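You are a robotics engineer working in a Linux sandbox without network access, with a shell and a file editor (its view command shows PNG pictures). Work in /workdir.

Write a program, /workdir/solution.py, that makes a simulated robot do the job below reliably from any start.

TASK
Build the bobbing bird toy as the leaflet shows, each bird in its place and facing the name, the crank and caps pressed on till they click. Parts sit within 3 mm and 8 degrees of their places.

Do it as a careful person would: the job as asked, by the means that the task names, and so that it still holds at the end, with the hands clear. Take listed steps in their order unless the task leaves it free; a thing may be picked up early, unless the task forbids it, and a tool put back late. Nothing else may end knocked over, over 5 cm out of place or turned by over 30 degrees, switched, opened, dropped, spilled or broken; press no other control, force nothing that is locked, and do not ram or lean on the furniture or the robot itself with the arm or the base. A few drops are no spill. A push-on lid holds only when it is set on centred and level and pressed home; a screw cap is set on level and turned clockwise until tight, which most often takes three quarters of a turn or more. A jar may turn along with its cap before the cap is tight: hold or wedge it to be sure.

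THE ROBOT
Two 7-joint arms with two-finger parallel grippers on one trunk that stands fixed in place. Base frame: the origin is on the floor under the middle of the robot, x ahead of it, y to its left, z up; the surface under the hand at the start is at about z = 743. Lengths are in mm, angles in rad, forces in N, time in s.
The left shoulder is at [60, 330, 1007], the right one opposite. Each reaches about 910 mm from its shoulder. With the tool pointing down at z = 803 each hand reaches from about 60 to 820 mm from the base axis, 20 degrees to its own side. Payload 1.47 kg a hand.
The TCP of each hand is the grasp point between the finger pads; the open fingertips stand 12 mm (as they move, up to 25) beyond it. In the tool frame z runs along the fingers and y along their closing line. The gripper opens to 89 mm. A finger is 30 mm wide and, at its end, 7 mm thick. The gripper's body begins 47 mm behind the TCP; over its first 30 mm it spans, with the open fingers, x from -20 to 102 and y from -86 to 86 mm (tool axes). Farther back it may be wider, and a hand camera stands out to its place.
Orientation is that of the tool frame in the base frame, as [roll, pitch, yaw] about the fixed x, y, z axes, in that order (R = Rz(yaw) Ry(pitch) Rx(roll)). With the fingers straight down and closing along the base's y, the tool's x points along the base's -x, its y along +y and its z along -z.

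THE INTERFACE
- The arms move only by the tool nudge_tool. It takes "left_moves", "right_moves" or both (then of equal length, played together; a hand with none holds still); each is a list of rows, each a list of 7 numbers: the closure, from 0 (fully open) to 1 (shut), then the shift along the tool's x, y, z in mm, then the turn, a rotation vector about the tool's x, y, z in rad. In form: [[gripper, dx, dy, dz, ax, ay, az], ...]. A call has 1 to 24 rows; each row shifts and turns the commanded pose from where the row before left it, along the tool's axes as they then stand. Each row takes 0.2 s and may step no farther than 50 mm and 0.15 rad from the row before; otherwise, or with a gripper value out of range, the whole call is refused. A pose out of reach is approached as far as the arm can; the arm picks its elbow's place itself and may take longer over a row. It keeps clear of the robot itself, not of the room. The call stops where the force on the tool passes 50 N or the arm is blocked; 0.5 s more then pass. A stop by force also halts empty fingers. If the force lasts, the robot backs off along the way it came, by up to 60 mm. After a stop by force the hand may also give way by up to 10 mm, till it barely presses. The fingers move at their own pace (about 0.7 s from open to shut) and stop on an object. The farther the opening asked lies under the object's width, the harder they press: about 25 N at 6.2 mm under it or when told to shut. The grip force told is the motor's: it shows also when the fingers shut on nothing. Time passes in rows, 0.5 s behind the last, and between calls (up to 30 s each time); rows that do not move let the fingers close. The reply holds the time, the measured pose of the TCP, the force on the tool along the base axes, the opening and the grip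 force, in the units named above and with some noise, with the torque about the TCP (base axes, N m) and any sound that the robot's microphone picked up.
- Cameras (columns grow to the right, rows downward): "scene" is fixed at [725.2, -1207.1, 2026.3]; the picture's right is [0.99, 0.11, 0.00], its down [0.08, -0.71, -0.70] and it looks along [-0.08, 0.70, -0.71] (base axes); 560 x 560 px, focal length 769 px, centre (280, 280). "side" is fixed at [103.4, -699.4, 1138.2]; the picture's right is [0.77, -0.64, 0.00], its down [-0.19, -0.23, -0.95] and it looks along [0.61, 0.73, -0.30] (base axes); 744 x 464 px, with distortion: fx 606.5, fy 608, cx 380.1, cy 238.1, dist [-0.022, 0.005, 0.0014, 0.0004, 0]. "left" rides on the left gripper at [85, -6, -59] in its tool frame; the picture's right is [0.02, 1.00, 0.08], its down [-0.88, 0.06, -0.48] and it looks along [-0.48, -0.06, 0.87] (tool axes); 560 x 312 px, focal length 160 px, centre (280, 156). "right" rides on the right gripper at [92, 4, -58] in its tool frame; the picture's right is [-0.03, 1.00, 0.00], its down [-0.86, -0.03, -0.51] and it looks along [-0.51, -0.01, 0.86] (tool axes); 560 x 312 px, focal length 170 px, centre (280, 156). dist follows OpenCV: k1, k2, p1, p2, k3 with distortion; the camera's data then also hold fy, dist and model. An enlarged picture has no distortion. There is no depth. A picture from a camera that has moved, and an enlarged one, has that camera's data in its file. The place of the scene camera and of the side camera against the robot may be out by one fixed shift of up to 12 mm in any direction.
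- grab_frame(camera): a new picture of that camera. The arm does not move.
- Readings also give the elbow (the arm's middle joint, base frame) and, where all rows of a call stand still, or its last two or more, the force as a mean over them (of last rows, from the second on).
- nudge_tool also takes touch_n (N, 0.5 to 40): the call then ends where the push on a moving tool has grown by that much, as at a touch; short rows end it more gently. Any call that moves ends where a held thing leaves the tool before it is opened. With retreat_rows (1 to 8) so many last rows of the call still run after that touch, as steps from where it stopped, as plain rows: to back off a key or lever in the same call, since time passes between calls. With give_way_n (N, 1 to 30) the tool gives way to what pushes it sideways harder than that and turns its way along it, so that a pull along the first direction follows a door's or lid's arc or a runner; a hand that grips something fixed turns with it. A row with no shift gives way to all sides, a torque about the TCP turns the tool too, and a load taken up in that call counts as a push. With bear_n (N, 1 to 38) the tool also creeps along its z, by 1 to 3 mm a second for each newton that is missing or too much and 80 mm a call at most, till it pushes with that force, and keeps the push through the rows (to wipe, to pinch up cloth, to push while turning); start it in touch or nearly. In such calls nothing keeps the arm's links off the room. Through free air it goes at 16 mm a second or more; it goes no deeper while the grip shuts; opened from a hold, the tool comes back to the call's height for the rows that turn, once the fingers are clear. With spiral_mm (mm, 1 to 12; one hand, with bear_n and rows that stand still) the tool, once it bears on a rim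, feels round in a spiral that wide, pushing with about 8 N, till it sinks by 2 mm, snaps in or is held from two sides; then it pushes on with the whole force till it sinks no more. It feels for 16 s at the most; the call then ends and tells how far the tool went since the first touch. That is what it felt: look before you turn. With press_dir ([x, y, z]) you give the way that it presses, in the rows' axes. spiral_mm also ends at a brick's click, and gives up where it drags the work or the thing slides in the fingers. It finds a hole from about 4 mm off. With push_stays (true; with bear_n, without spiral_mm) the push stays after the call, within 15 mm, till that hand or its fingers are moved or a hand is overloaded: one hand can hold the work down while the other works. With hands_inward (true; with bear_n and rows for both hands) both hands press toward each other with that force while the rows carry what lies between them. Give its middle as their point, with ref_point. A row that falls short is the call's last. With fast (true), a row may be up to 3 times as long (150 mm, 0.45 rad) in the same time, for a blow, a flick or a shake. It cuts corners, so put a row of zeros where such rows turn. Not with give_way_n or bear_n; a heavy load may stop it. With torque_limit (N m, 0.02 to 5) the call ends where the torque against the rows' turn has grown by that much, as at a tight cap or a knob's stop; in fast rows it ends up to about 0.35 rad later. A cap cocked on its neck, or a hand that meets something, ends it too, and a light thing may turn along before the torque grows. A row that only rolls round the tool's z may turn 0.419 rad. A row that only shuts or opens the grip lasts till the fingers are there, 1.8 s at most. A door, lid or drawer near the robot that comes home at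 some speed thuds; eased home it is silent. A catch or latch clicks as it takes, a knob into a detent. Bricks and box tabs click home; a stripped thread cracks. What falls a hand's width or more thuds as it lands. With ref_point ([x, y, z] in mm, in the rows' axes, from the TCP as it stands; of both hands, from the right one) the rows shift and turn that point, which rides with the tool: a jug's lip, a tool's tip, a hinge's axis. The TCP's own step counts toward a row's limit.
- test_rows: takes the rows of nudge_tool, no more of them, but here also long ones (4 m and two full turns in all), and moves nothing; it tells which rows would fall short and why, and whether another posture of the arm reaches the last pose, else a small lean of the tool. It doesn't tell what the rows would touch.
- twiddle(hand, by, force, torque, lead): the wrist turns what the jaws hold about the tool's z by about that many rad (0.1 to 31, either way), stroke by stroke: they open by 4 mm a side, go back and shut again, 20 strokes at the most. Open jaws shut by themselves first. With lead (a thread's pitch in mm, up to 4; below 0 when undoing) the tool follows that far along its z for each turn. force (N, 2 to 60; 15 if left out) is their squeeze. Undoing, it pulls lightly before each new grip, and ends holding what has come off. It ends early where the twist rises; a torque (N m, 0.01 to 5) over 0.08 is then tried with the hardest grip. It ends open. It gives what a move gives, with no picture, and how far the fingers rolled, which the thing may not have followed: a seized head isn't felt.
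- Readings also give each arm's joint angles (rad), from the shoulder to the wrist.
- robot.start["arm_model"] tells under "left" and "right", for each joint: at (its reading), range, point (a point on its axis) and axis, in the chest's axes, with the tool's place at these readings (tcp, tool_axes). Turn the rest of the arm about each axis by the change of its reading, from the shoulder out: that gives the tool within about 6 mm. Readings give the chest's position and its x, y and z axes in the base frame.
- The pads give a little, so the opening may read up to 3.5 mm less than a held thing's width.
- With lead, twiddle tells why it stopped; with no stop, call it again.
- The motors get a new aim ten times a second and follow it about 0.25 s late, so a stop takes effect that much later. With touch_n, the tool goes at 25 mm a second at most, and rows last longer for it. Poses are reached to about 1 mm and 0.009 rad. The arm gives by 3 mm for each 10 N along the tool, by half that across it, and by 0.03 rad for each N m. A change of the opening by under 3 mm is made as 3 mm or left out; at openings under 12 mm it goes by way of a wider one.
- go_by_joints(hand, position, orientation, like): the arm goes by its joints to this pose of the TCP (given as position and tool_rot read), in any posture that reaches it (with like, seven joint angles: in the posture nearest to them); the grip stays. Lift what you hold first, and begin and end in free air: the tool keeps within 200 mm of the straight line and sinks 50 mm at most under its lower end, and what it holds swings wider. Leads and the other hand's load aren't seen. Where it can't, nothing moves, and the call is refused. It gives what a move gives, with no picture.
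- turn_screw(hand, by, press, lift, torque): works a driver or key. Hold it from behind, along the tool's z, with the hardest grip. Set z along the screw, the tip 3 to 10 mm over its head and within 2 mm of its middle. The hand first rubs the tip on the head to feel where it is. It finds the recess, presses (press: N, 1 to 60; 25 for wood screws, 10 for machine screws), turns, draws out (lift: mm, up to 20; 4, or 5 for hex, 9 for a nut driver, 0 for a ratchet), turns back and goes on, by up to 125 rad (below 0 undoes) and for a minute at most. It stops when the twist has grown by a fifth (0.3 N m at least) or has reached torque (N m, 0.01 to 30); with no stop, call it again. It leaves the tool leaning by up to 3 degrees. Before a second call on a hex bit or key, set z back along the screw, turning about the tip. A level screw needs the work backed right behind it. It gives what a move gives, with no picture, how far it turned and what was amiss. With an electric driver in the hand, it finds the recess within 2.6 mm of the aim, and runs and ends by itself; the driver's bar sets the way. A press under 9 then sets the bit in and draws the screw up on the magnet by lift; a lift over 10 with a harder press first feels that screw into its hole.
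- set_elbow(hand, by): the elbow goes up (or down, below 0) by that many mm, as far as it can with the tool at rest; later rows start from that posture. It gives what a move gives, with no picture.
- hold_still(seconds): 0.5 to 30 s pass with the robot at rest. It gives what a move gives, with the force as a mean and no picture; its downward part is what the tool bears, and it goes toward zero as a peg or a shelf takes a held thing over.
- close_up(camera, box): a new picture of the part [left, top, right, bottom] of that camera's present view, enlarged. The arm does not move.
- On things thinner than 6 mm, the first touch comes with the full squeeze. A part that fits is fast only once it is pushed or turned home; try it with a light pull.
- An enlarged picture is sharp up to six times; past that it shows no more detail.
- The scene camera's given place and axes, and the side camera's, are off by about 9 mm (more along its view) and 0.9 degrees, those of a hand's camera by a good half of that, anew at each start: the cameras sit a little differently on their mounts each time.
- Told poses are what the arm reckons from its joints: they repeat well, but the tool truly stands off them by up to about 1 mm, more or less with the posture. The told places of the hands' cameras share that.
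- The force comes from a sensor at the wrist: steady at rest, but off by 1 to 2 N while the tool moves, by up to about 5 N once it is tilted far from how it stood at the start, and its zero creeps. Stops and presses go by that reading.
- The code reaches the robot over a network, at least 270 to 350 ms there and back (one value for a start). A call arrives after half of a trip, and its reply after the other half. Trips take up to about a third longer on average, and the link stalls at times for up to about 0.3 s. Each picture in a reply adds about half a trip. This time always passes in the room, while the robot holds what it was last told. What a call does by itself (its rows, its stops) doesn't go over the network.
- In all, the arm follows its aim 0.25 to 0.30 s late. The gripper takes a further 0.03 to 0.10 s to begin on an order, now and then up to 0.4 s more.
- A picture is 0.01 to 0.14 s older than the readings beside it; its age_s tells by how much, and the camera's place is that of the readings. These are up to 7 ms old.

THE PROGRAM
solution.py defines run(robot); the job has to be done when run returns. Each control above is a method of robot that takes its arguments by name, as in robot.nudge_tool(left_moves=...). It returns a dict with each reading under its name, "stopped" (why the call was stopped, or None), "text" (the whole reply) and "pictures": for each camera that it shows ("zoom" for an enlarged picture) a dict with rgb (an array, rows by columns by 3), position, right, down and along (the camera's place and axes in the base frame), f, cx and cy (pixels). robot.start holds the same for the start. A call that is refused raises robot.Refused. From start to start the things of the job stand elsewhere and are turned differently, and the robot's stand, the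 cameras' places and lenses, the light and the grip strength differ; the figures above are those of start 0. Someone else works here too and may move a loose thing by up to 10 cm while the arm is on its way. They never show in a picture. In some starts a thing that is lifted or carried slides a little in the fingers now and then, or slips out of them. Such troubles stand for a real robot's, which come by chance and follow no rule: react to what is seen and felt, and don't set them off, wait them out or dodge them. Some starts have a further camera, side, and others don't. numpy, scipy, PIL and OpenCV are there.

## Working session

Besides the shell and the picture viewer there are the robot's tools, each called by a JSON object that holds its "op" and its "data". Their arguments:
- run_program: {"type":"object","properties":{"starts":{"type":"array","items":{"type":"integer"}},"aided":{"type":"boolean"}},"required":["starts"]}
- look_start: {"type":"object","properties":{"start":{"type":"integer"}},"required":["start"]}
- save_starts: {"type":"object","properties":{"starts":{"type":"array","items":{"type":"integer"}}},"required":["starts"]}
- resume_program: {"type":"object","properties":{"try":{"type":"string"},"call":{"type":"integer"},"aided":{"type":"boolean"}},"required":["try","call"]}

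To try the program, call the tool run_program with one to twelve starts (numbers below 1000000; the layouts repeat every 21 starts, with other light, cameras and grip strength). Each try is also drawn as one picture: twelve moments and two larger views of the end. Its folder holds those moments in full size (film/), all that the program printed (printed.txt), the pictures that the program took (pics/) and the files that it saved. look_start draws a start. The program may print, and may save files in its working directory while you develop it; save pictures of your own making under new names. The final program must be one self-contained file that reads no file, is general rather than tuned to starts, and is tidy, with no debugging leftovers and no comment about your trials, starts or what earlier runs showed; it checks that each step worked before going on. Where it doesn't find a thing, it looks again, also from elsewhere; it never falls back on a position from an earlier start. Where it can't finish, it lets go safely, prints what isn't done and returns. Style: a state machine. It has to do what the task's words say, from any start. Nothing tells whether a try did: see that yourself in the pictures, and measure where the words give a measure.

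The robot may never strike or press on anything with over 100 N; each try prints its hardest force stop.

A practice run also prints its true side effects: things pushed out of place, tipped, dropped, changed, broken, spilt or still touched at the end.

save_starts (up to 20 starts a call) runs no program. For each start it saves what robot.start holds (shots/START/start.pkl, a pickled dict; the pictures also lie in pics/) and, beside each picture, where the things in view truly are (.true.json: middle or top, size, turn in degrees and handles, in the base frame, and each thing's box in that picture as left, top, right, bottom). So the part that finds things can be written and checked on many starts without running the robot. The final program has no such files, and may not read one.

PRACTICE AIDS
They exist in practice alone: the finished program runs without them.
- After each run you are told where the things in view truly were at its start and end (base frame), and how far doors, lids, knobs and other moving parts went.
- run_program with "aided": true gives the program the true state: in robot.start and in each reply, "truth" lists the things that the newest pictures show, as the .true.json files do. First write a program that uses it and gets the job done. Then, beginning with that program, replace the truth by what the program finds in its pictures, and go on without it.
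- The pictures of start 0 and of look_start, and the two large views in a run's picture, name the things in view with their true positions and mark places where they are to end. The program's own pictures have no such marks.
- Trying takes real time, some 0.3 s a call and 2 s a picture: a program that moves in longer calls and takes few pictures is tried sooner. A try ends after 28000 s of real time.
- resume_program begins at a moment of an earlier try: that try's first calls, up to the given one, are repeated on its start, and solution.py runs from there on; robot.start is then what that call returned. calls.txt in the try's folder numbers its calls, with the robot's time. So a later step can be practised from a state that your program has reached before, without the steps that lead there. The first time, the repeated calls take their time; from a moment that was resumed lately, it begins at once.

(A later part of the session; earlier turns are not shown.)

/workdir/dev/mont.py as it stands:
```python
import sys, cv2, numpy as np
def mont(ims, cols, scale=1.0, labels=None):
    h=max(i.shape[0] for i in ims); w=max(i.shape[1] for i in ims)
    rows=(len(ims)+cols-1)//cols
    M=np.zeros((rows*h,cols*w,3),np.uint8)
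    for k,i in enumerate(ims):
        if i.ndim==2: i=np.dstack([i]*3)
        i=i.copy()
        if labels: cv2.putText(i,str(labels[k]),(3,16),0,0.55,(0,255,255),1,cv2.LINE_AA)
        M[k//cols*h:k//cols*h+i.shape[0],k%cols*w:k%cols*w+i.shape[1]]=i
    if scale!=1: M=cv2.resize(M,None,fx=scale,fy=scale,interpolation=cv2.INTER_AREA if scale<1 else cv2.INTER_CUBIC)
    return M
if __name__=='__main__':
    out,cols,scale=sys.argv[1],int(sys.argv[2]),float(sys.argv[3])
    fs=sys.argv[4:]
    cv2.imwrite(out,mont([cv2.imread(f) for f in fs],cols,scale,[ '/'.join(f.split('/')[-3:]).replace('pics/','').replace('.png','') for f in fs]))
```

View /workdir/v/a.png

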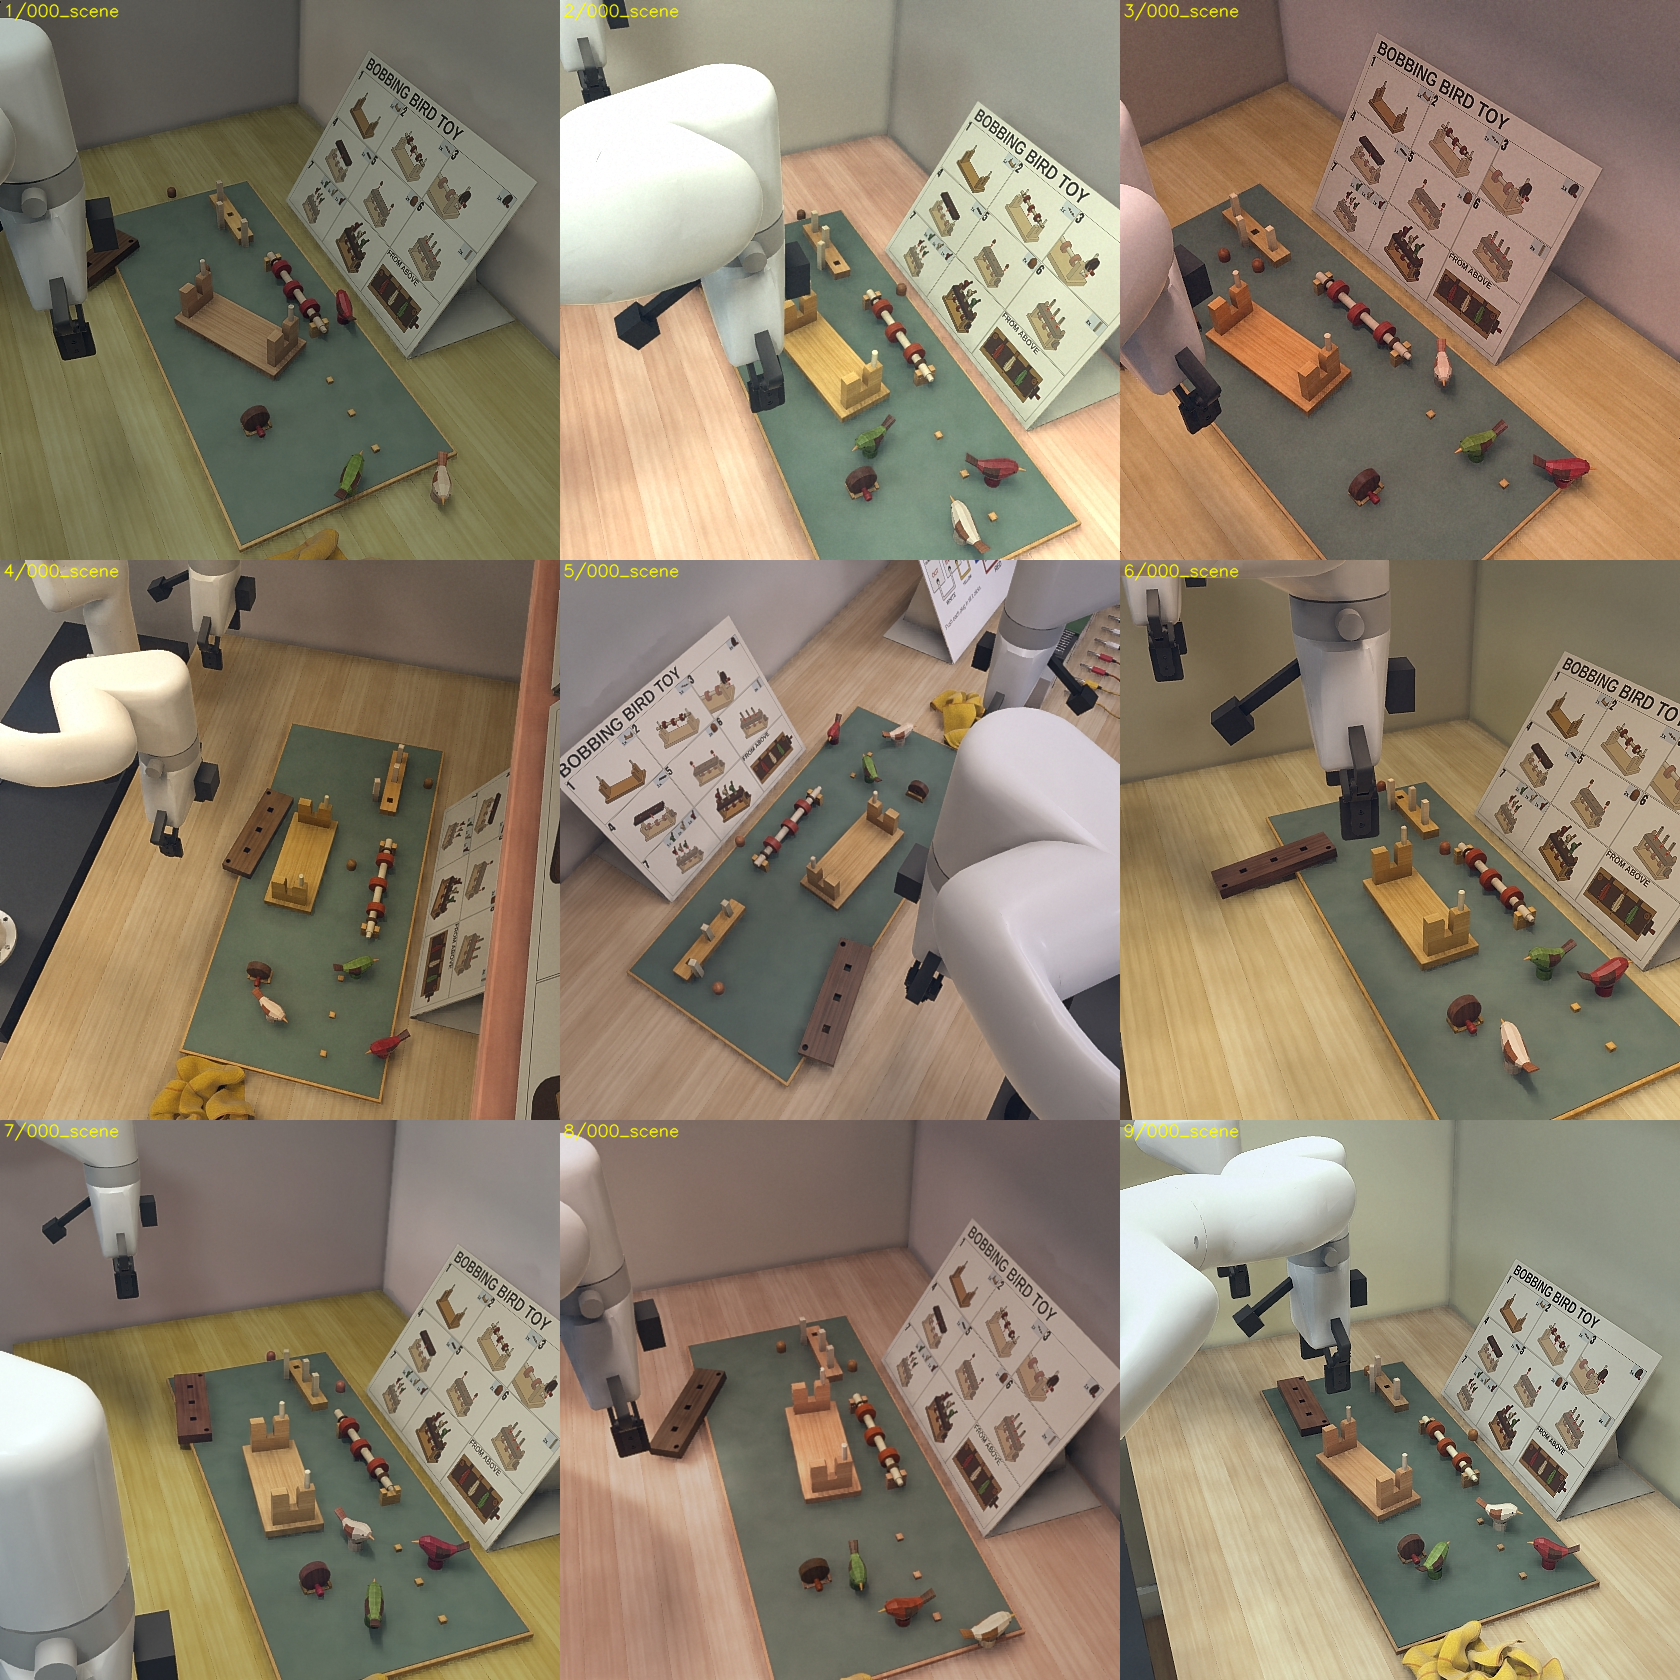

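View /workdir/v/b.png

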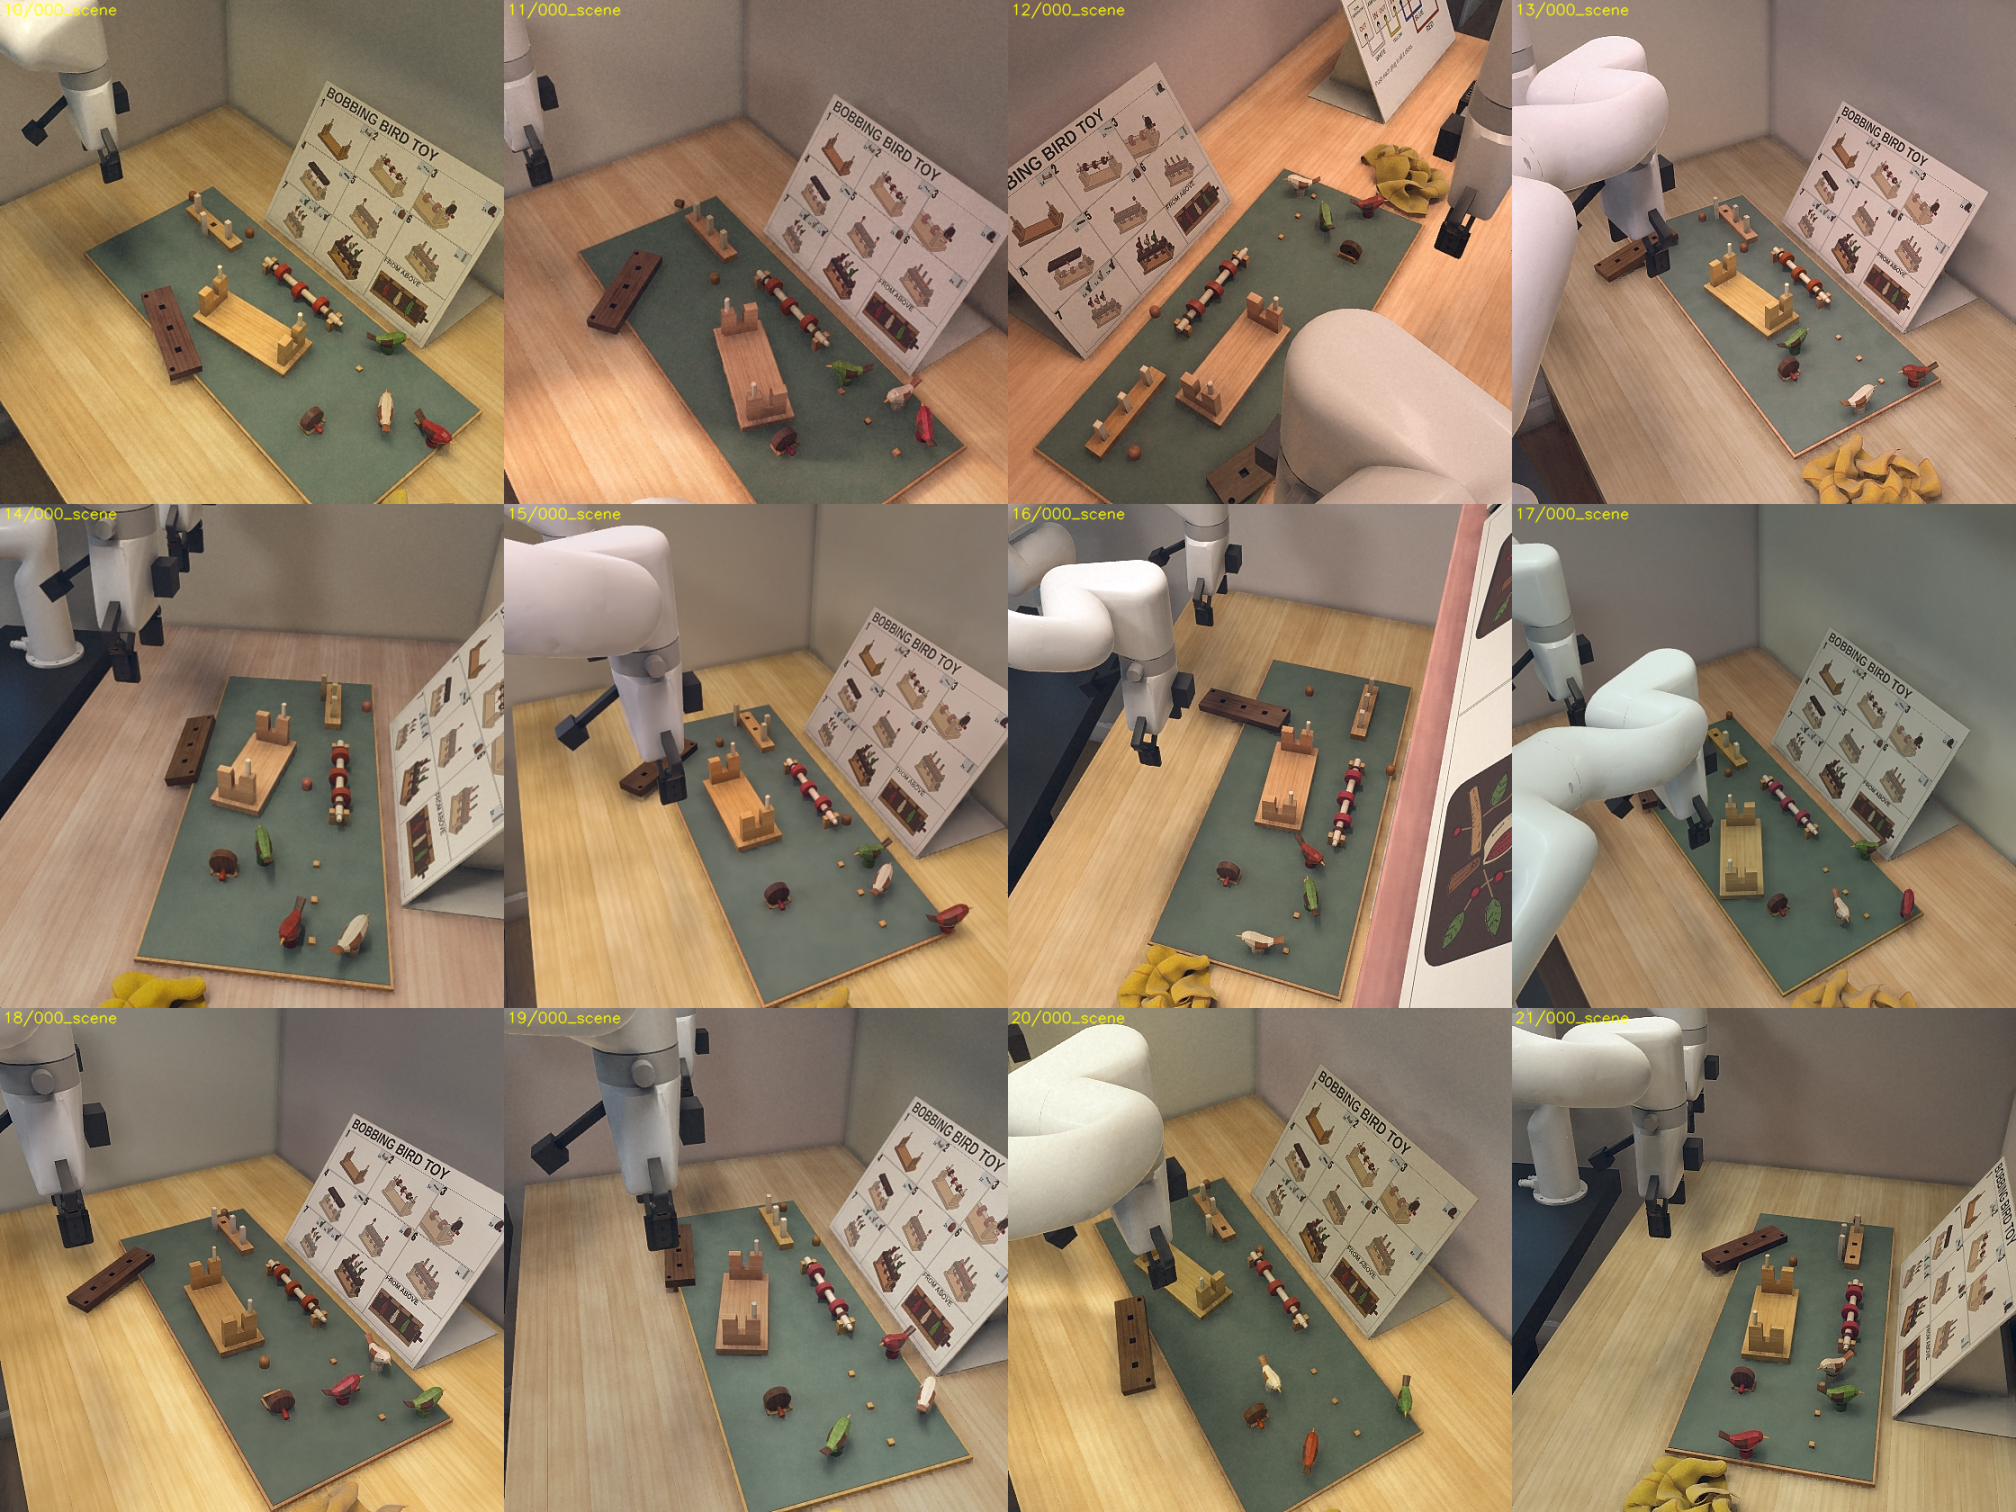

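```bash
cd /workdir && cat > dev/truth.py <<'E'
import json,glob,numpy as np
def load(s):
    T={}
    for f in glob.glob(f'/workdir/shots/{s}/pics/*.true.json'):
        for t in json.load(open(f))['things']:
            T[(t['name'],tuple(t.get('centre',t.get('top',[]))))]=t
    return [t for k,t in sorted(T.items())]
if __name__=='__main__':
  for s in range(0,23):
    T=load(s)
    b=[t for t in T if 'board' in t['name']][0]
    a=np.radians(b['yaw']+90); R=np.array([[np.cos(a),np.sin(a)],[-np.sin(a),np.cos(a)]])
    print('S',s,'board',[int(x) for x in b['centre']],b['size'][0],b['yaw']+90,b['foot_top_z'][0])
    o=''
    for t in T:
        if t is b: continue
        if 'size' not in t: print('   ?',t); continue
        c=R@(np.array(t['centre'][:2])-b['centre'][:2])
        o+=f" {t['name'].split()[-1]}({c[0]:.0f},{c[1]:.0f},{t['foot_top_z'][0]-b['foot_top_z'][0]:.0f}|{(t['yaw']-b['yaw']-90+180)%360-180:.0f},{t['tilt']})"
    print(o)
E
python3 dev/truth.py
```

```text
S 0 board [670, -71, 761] 688.0 -4.0 743.0
 cap(-44,156,11|165,0) cap(69,364,-2|3,90) camshaft(85,-4,17|-180,90) disc(-70,-204,10|0,90) deck(-148,185,11|-132,0) rod(48,195,11|-113,0) rod(48,237,11|12,0) rod(73,282,11|83,0) frame(-51,-40,11|94,0) bird(-39,-329,11|95,0) bird(71,-149,11|-45,0) bird(86,-212,11|92,0)
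S 1 board [669, 144, 749] 666.0 10.0 732.0
   ? {'name': 'duster', 'centre': [670.0, -305.0, 751.0], 'corners': [[606.0, -355.0, 745.0], [761.0, -347.0, 743.0], [773.0, -296.0, 735.0], [591.0, -236.0, 744.0]], 'top_z': 792.0, 'own_corners': [[756.0, -293.0, 732.0], [655.0, -372.0, 732.0], [663.0, -257.0, 732.0], [730.0, -281.0, 769.0]], 'lies_open': 0.18, 'box': [70, 151, 126, 198]}
 cap(5,360,-1|126,0) cap(-19,115,11|139,0) camshaft(84,-4,17|-180,90) disc(-66,-198,9|0,90) deck(-187,202,-1|-152,5) rod(47,213,11|-84,0) rod(70,273,11|90,0) rod(65,152,11|-2,0) frame(-23,-34,11|-62,0) bird(-2,-322,11|127,0) bird(130,-74,11|168,0) bird(97,-367,-1|-35,0)
S 2 board [616, 41, 757] 696.0 2.0 739.0
   ? {'name': 'duster', 'centre': [557.0, -404.0, 758.0], 'corners': [[487.0, -445.0, 753.0], [641.0, -458.0, 750.0], [660.0, -410.0, 742.0], [488.0, -326.0, 751.0]], 'top_z': 800.0, 'own_corners': [[644.0, -404.0, 739.0], [533.0, -469.0, 739.0], [557.0, -356.0, 739.0], [620.0, -388.0, 777.0]], 'lies_open': 0.18, 'box': [49, 136, 106, 186]}
 cap(76,364,0|-32,0) cap(146,93,11|-11,0) camshaft(88,-4,18|-180,90) disc(-68,-208,10|1,90) deck(-111,221,11|-54,0) rod(49,201,11|-157,0) rod(72,285,11|-92,0) rod(72,237,11|-83,0) frame(-27,-3,11|-80,0) bird(-33,-158,11|-71,0) bird(13,-308,11|-179,0) bird(86,-256,11|51,0)
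S 3 board [663, -52, 753] 708.0 -6.0 734.0
   ? {'name': 'duster', 'centre': [543.0, -485.0, 754.0], 'corners': [[468.0, -516.0, 748.0], [619.0, -550.0, 746.0], [644.0, -504.0, 738.0], [485.0, -397.0, 747.0]], 'top_z': 795.0, 'own_corners': [[629.0, -496.0, 735.0], [511.0, -546.0, 735.0], [549.0, -437.0, 735.0], [607.0, -478.0, 772.0]], 'lies_open': 0.18, 'box': [0, 151, 74, 211]}
 cap(11,236,12|-124,0) cap(38,184,12|134,0) camshaft(88,-4,19|-180,90) disc(-69,-211,11|0,90) deck(-175,179,0|169,6) rod(50,241,12|-91,0) rod(72,193,12|-84,0) rod(71,290,12|90,0) frame(-36,26,12|-80,0) bird(66,-255,12|-99,0) bird(117,-345,12|39,0) bird(109,-145,12|-40,0)
S 4 board [604, -70, 754] 707.0 0.0 736.0
   ? {'name': 'duster', 'centre': [528.0, -513.0, 755.0], 'corners': [[457.0, -551.0, 749.0], [611.0, -569.0, 747.0], [631.0, -521.0, 739.0], [462.0, -431.0, 748.0]], 'top_z': 797.0, 'own_corners': [[615.0, -515.0, 736.0], [502.0, -577.0, 736.0], [530.0, -464.0, 736.0], [591.0, -499.0, 773.0]], 'lies_open': 0.18, 'box': [18, 117, 91, 175]}
 cap(32,39,11|-35,0) cap(136,256,11|104,0) camshaft(88,-4,18|-180,90) disc(-70,-211,10|0,90) deck(-145,65,11|80,0) rod(44,198,11|-164,0) rod(72,290,11|84,0) rod(73,241,11|175,0) frame(-54,23,11|-91,0) bird(-33,-264,11|58,0) bird(79,-162,11|115,0) bird(149,-277,11|-49,0)
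S 5 board [631, -75, 758] 718.0 -1.0 739.0
   ? {'name': 'duster', 'centre': [544.0, -515.0, 759.0], 'corners': [[471.0, -552.0, 753.0], [625.0, -574.0, 751.0], [647.0, -527.0, 742.0], [474.0, -434.0, 758.0]], 'top_z': 800.0, 'own_corners': [[631.0, -520.0, 740.0], [517.0, -579.0, 740.0], [547.0, -467.0, 740.0], [609.0, -504.0, 776.0]], 'lies_open': 0.18, 'box': [0, 115, 61, 179]}
 cap(14,301,12|-27,0) cap(153,67,12|158,0) camshaft(90,-4,19|-180,90) disc(-72,-213,11|0,90) deck(-153,216,12|-77,0) rod(55,299,12|-163,0) rod(76,194,12|90,0) rod(76,244,12|96,0) frame(-43,-14,12|-96,0) bird(25,-307,12|-41,0) bird(25,-190,12|55,0) bird(142,-241,12|-163,0)
S 6 board [700, 97, 763] 684.0 12.0 745.0
   ? {'name': 'duster', 'centre': [715.0, -352.0, 764.0], 'corners': [[653.0, -404.0, 758.0], [807.0, -391.0, 756.0], [817.0, -340.0, 748.0], [634.0, -286.0, 757.0]], 'top_z': 806.0, 'own_corners': [[801.0, -337.0, 745.0], [703.0, -420.0, 745.0], [707.0, -304.0, 745.0], [774.0, -326.0, 782.0]], 'lies_open': 0.18, 'box': [53, 190, 116, 238]}
 cap(71,361,0|61,0) cap(73,116,11|15,0) camshaft(85,-4,17|179,90) disc(-69,-204,9|0,90) deck(-177,189,0|-178,6) rod(52,272,11|-82,0) rod(72,232,11|-178,0) rod(72,185,11|90,0) frame(-37,-11,11|-90,0) bird(-52,-273,11|175,0) bird(59,-172,11|-90,0) bird(102,-223,11|84,0)Traceback (most recent call last):
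  File "/workdir/dev/truth.py", line 11, in <module>
    b=[t for t in T if 'board' in t['name']][0]
      ~~~~~~~~~~~~~~~~~~~~~~~~~~~~~~~~~~~~~~^^^
IndexError: list index out of range
```

```bash
cd /workdir && cat > dev/truth.py <<'E'
import json,glob,numpy as np
def load(s):
    T={}
    for f in glob.glob(f'/workdir/shots/{s}/pics/*.true.json'):
        for t in json.load(open(f))['things']:
            T[(t['name'],tuple(t.get('centre',t.get('top',[]))))]=t
    return [t for k,t in sorted(T.items())]
if __name__=='__main__':
  names=set()
  for s in range(7,26):
    T=load(s)
    for t in T: names.add(t['name'])
    b=[t for t in T if 'camshaft' in t['name']][0]
    a=np.radians(b['yaw']+180); R=np.array([[np.cos(a),np.sin(a)],[-np.sin(a),np.cos(a)]])
    sc=b['size'][2]/195
    o0=np.array(b['centre'][:2])-R.T@[85.5*sc,-4]
    z0=b['centre'][2]-35*sc
    o=f"S{s} board {o0.round()} {z0:.0f} sc {sc:.3f} yaw {(b['yaw'])%360-180}"
    for t in T:
        if t is b or 'board' in t['name']: continue
        if 'size' not in t: continue
        c=R@(np.array(t['centre'][:2])-o0)
        o+=f" {t['name'].split()[-1]}({c[0]:.0f},{c[1]:.0f},{t['foot_top_z'][0]-z0:.0f}|{(t['yaw']-b['yaw'])%360-180:.0f}"+(f",T{t['tilt']})" if t['tilt'] else ")")
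    print(o)
  print(names)
E
python3 dev/truth.py
cat > solution.py <<'E'
import numpy as np
def run(robot):
    def proj(c,P):
        d=np.array(P)-c['position']
        return c['cx']+c['f']*d@c['right']/(d@c['along']), c['cy']+c['f']*d@c['down']/(d@c['along'])
    robot.close_up(camera='scene', box=[180,20,520,360])
    for b in ([215,55,305,145],[290,95,380,185],[360,135,470,245],[205,115,295,205],[265,160,355,250],[335,210,435,310],[185,165,275,255],[245,210,335,300],[300,255,390,345]):
        r=robot.close_up(camera='scene', box=b)
    print(r['text'])
    print({k:(v if k!='rgb' else v.shape) for k,v in r['pictures']['zoom'].items()})
    for b in ([75,260,235,420],[190,260,300,370],[210,450,280,520],[325,405,395,475],[90,185,185,280]):
        r=robot.close_up(camera='scene', box=b)
E
```

```text
S7 board [859. 117.] 740 sc 1.031 yaw -141.0 cap(-76,-319,4|-40) cap(-54,-143,16|-76) disc(351,97,14|146,T90) deck(154,-308,16|46) rod(-27,-244,16|-53) rod(-22,-198,16|-124) rod(6,-156,16|-124) frame(224,-62,16|50) bird(352,181,16|-57) bird(254,90,16|165) bird(216,196,16|33) plug(746,363,4|56,T90) plug(775,407,4|56,T90)
S8 board [647.  53.] 742 sc 1.046 yaw -5.0 cap(6,286,12|-110) cap(113,193,12|131) disc(-72,-215,11|0,T90) deck(-182,167,-0|-124,T7) rod(51,292,12|92) rod(73,195,12|3) rod(73,244,12|-175) frame(2,12,12|-96) bird(-19,-228,12|-10) bird(21,-298,12|-87) bird(104,-356,12|93)
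S9 board [617. -84.] 747 sc 1.026 yaw -1.0 cap(66,326,12|124) cap(156,33,12|60) disc(-71,-211,10|0,T90) deck(-98,251,12|-92) rod(50,258,12|-30) rod(73,191,12|92) rod(74,289,12|-89) frame(-67,-12,12|-79) bird(-57,-252,12|118) bird(80,-194,12|40) bird(108,-299,12|-123)
S10 board [668. 164.] 736 sc 1.026 yaw 10.0 cap(95,343,12|-4) cap(118,184,12|-63) disc(-72,-210,10|0,T90) deck(-139,80,12|72) rod(51,240,12|-101) rod(72,289,12|-177) rod(72,192,12|-178) frame(-32,-8,12|-77) bird(16,-271,12|133) bird(50,-338,12|-1) bird(121,-177,12|45) plug(-247,-653,-0|-90,T90) plug(-248,-707,-0|-90,T90)
S11 board [821. -47.] 741 sc 1.026 yaw -177.0 cap(155,-146,12|-8) cap(101,-381,-2|36,T90) disc(244,203,11|-180,T90) deck(301,-206,12|-143) rod(104,-296,12|4) rod(104,-247,12|-176) rod(104,-198,12|4) frame(214,64,12|-109) bird(94,157,12|56) bird(64,298,12|-32) bird(55,235,12|92) plug(418,648,-0|90,T90) plug(417,702,-0|90,T90)
S12 board [674. -78.] 750 sc 1.021 yaw 2.0 cap(24,280,12|-172) cap(149,80,12|57) disc(-70,-211,10|0,T90) deck(-139,180,12|69) rod(71,287,12|4) rod(72,239,12|4) rod(72,190,12|95) frame(-18,90,12|89) bird(-51,-315,12|-58) bird(-0,-240,12|42) bird(86,-299,12|124)
S13 board [678.   4.] 738 sc 0.995 yaw -7.0 cap(17,296,12|-34) cap(41,148,12|167) disc(-68,-205,10|0,T90) deck(-159,252,-0|12,T7) rod(47,283,12|73) rod(70,186,12|-178) rod(69,233,12|3) frame(-35,-11,12|-79) bird(-12,-321,12|91) bird(-30,-157,12|96) bird(106,-327,12|-106)
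S14 board [625. -38.] 730 sc 0.990 yaw 2.0 cap(33,-7,12|153) cap(135,236,12|-11) disc(-69,-203,10|0,T90) deck(-171,71,-0|-89,T15) rod(51,264,12|-6) rod(72,232,12|178) rod(71,185,12|92) frame(-51,15,12|-104) bird(-16,-174,12|-163) bird(29,-293,12|-16) bird(98,-301,12|144)
S15 board [815. -32.] 736 sc 0.995 yaw 178.0 cap(185,-232,11|-86) cap(54,77,11|-87) disc(237,196,10|-180,T90) deck(321,-203,11|37) rod(126,-288,11|25) rod(100,-194,11|-86) rod(81,-221,11|6) frame(219,-20,11|91) bird(86,235,11|-55) bird(67,176,11|95) bird(32,325,11|-98)
S16 board [643.  39.] 731 sc 1.046 yaw -4.0 cap(-51,273,12|-166) cap(154,106,12|2) disc(-73,-214,10|0,T90) deck(-168,178,-0|-10,T7) rod(75,194,12|-87) rod(75,245,12|-6) rod(75,295,12|-175) frame(-27,10,12|-86) bird(17,-318,12|-78) bird(55,-139,12|53) bird(77,-222,12|-154)
S17 board [809. -54.] 742 sc 0.995 yaw 178.0 cap(136,-169,12|-103) cap(33,-344,12|-133) disc(237,196,10|-180,T90) deck(297,-254,12|-100) rod(125,-294,12|-76) rod(100,-194,12|90) rod(100,-241,12|-84) frame(233,54,12|-120) bird(153,264,12|163) bird(51,320,12|-45) bird(25,176,12|71)
S18 board [644. -31.] 744 sc 0.990 yaw 4.0 cap(-46,-124,11|-137) cap(95,326,11|147) disc(-67,-221,10|-11,T90) deck(-200,207,-0|-153,T5) rod(49,281,11|177) rod(71,233,11|95) rod(71,185,11|2) frame(-58,12,11|-94) bird(23,-240,11|89) bird(113,-209,11|-7) bird(114,-313,11|85)
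S19 board [791. -36.] 731 sc 0.979 yaw -180.0 cap(60,-307,11|42) cap(38,-169,11|44) disc(233,195,9|-179,T90) deck(302,-198,11|-98) rod(100,-237,11|-90) rod(100,-284,11|2) rod(99,-190,11|92) frame(227,-10,11|73) bird(184,274,11|-51) bird(42,246,11|-44) bird(32,139,11|107)
S20 board [608.  41.] 743 sc 0.969 yaw 0.0 cap(96,320,11|-114) cap(105,102,11|19) disc(-66,-200,9|1,T90) deck(-180,22,-1|-106,T8) rod(40,188,11|-176) rod(67,227,11|174) rod(67,273,11|178) frame(-54,109,11|108) bird(-29,-287,11|139) bird(-18,-155,11|-4) bird(143,-285,11|-40)
S21 board [670. -71.] 743 sc 1.000 yaw -4.0 cap(-44,156,11|165) cap(69,364,-2|3,T90) disc(-70,-204,10|0,T90) deck(-148,185,11|-132) rod(48,195,11|-113) rod(48,237,11|12) rod(73,282,11|83) frame(-51,-40,11|94) bird(-39,-328,11|95) bird(71,-149,11|-45) bird(86,-211,11|92)
S22 board [670. 145.] 731 sc 0.969 yaw 10.0 cap(4,359,-0|126) cap(-20,115,12|139) disc(-67,-199,10|0,T90) deck(-188,201,-0|-152,T5) rod(46,213,12|-84) rod(70,272,12|90) rod(65,152,12|-2) frame(-24,-35,12|-62) bird(-3,-322,12|127) bird(129,-74,12|168) bird(96,-368,-0|-35)
S23 board [618.  41.] 739 sc 1.010 yaw 2.0 cap(74,364,0|-32) cap(145,93,11|-11) disc(-70,-208,10|1,T90) deck(-113,221,11|-54) rod(48,201,11|-157) rod(70,285,11|-92) rod(71,237,11|-83) frame(-29,-3,11|-80) bird(-34,-158,11|-71) bird(12,-308,11|-179) bird(85,-256,11|51)
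S24 board [663. -52.] 735 sc 1.031 yaw -6.0 cap(12,236,11|-124) cap(38,184,11|134) disc(-69,-212,10|0,T90) deck(-174,179,-1|169,T6) rod(50,240,11|-91) rod(73,192,11|-84) rod(71,290,11|90) frame(-36,26,11|-80) bird(66,-256,11|-99) bird(117,-345,11|39) bird(109,-146,11|-40)
S25 board [604. -70.] 736 sc 1.026 yaw 0.0 cap(32,39,11|-35) cap(136,256,11|104) disc(-70,-211,10|0,T90) deck(-145,65,11|80) rod(44,198,11|-164) rod(72,290,11|84) rod(73,241,11|175) frame(-54,23,11|-91) bird(-33,-264,11|58) bird(79,-162,11|115) bird(149,-277,11|-49)
{'guide deck', 'whittled bird', 'toy frame', 'camshaft', 'bobbing bird toy project board', 'acorn cap', 'push rod', 'duster', 'crank disc', 'yellow lead', 'yellow plug'}
```

{"op": "run_program", "data": {"starts": [3]}}

```text
start 3: the program ran to its end; ended at 7 s after 15 calls; force stops 0; side effects: none; picture: runs/003_start3/film.png
truly, at the start (base frame, mm): toy frame middle [630.0, -22.0, 796.0], turned -86.0 degrees; camshaft middle [750.0, -65.0, 771.0], turned 174.0 degrees; guide deck middle [508.0, 144.0, 754.0], turned 163.0 degrees; push rod middle [764.0, 229.0, 776.0], turned 84.0 degrees; whittled bird middle [743.0, -407.0, 771.0], turned 33.0 degrees; push rod middle [738.0, 182.0, 776.0], turned -97.0 degrees; whittled bird middle [756.0, -208.0, 771.0], turned -46.0 degrees; push rod middle [755.0, 132.0, 776.0], turned -90.0 degrees; whittled bird middle [702.0, -313.0, 771.0], turned -105.0 degrees; acorn cap middle [699.0, 182.0, 756.0], turned -130.0 degrees; acorn cap middle [720.0, 127.0, 756.0], turned 128.0 degrees; crank disc middle [572.0, -255.0, 766.0], turned -6.0 degrees; bobbing bird toy project board middle [663.0, -52.0, 753.0], turned -96.0 degrees; duster middle [543.0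, -485.0, 754.0], its own corners [[629.0, -496.0, 735.0], [511.0, -546.0, 735.0], [549.0, -437.0, 735.0], [607.0, -478.0, 772.0]], 18% lying open
truly, at the end (base frame, mm): toy frame middle [630.0, -22.0, 796.0], turned -86.0 degrees; camshaft middle [750.0, -65.0, 771.0], turned 174.0 degrees; guide deck middle [508.0, 144.0, 754.0], turned 163.0 degrees; push rod middle [764.0, 229.0, 776.0], turned 84.0 degrees; whittled bird middle [743.0, -407.0, 771.0], turned 33.0 degrees; push rod middle [738.0, 182.0, 776.0], turned -97.0 degrees; whittled bird middle [756.0, -208.0, 771.0], turned -46.0 degrees; push rod middle [755.0, 132.0, 776.0], turned -90.0 degrees; whittled bird middle [702.0, -313.0, 771.0], turned -105.0 degrees; acorn cap middle [699.0, 182.0, 756.0], turned -130.0 degrees; acorn cap middle [720.0, 127.0, 756.0], turned 128.0 degrees; crank disc middle [572.0, -255.0, 766.0], turned -6.0 degrees; bobbing bird toy project board middle [663.0, -52.0, 753.0], turned -96.0 degrees; duster middle [543.0, -485.0, 754.0], its own corners [[629.0, -496.0, 735.0], [511.0, -546.0, 735.0], [549.0, -437.0, 735.0], [607.0, -478.0, 772.0]], 18% lying open
6.22 times; it has an f, cx and cy of its own
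{'position': array([ 295. , -559.5, 1559.5]), 'right': array([ 0.6835, -0.7299,  0.    ]), 'down': array([-0.5309, -0.4971, -0.6863]), 'along': array([ 0.501 ,  0.4691, -0.7273]), 'f': 4683.1, 'cx': -124.4, 'cy': 155.6, 'age_s': 0.025, 'rgb': (560, 560, 3)}
```

```bash
cd /workdir && ls runs/003_start3 runs/003_start3/*/ && cat runs/003_start3/calls.txt | head -5 && python3 dev/mont.py v/a.png 3 1 $(ls runs/003_start3/pics/*zoom.png | sed -n 2,10p) && python3 dev/mont.py v/b.png 3 1 $(ls runs/003_start3/pics/*zoom.png | sed -n '1p;11,15p')
```

```text
runs/003_start3:
calls.txt
film
film.png
pics
printed.txt
solution.py

runs/003_start3/film/:
00_0s.png
01_0s.png
02_0s.png
03_5s.png
04_5s.png
05_5s.png
06_5s.png
07_5s.png
08_5s.png
09_7s.png
10_7s.png
11_7s.png

runs/003_start3/pics/:
000_left.json
000_left.png
000_right.json
000_right.png
000_scene.json
000_scene.png
000_side.json
000_side.png
001_zoom.json
001_zoom.png
002_zoom.json
002_zoom.png
003_zoom.json
003_zoom.png
004_zoom.json
004_zoom.png
005_zoom.json
005_zoom.png
006_zoom.json
006_zoom.png
007_zoom.json
007_zoom.png
008_zoom.json
008_zoom.png
009_zoom.json
009_zoom.png
010_zoom.json
010_zoom.png
011_zoom.json
011_zoom.png
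012_zoom.json
012_zoom.png
014_zoom.json
014_zoom.png
015_zoom.json
015_zoom.png
016_zoom.json
016_zoom.png
1 0.2 s close_up
2 0.6 s close_up
3 1.1 s close_up
4 1.6 s close_up
5 2.0 s close_up
```

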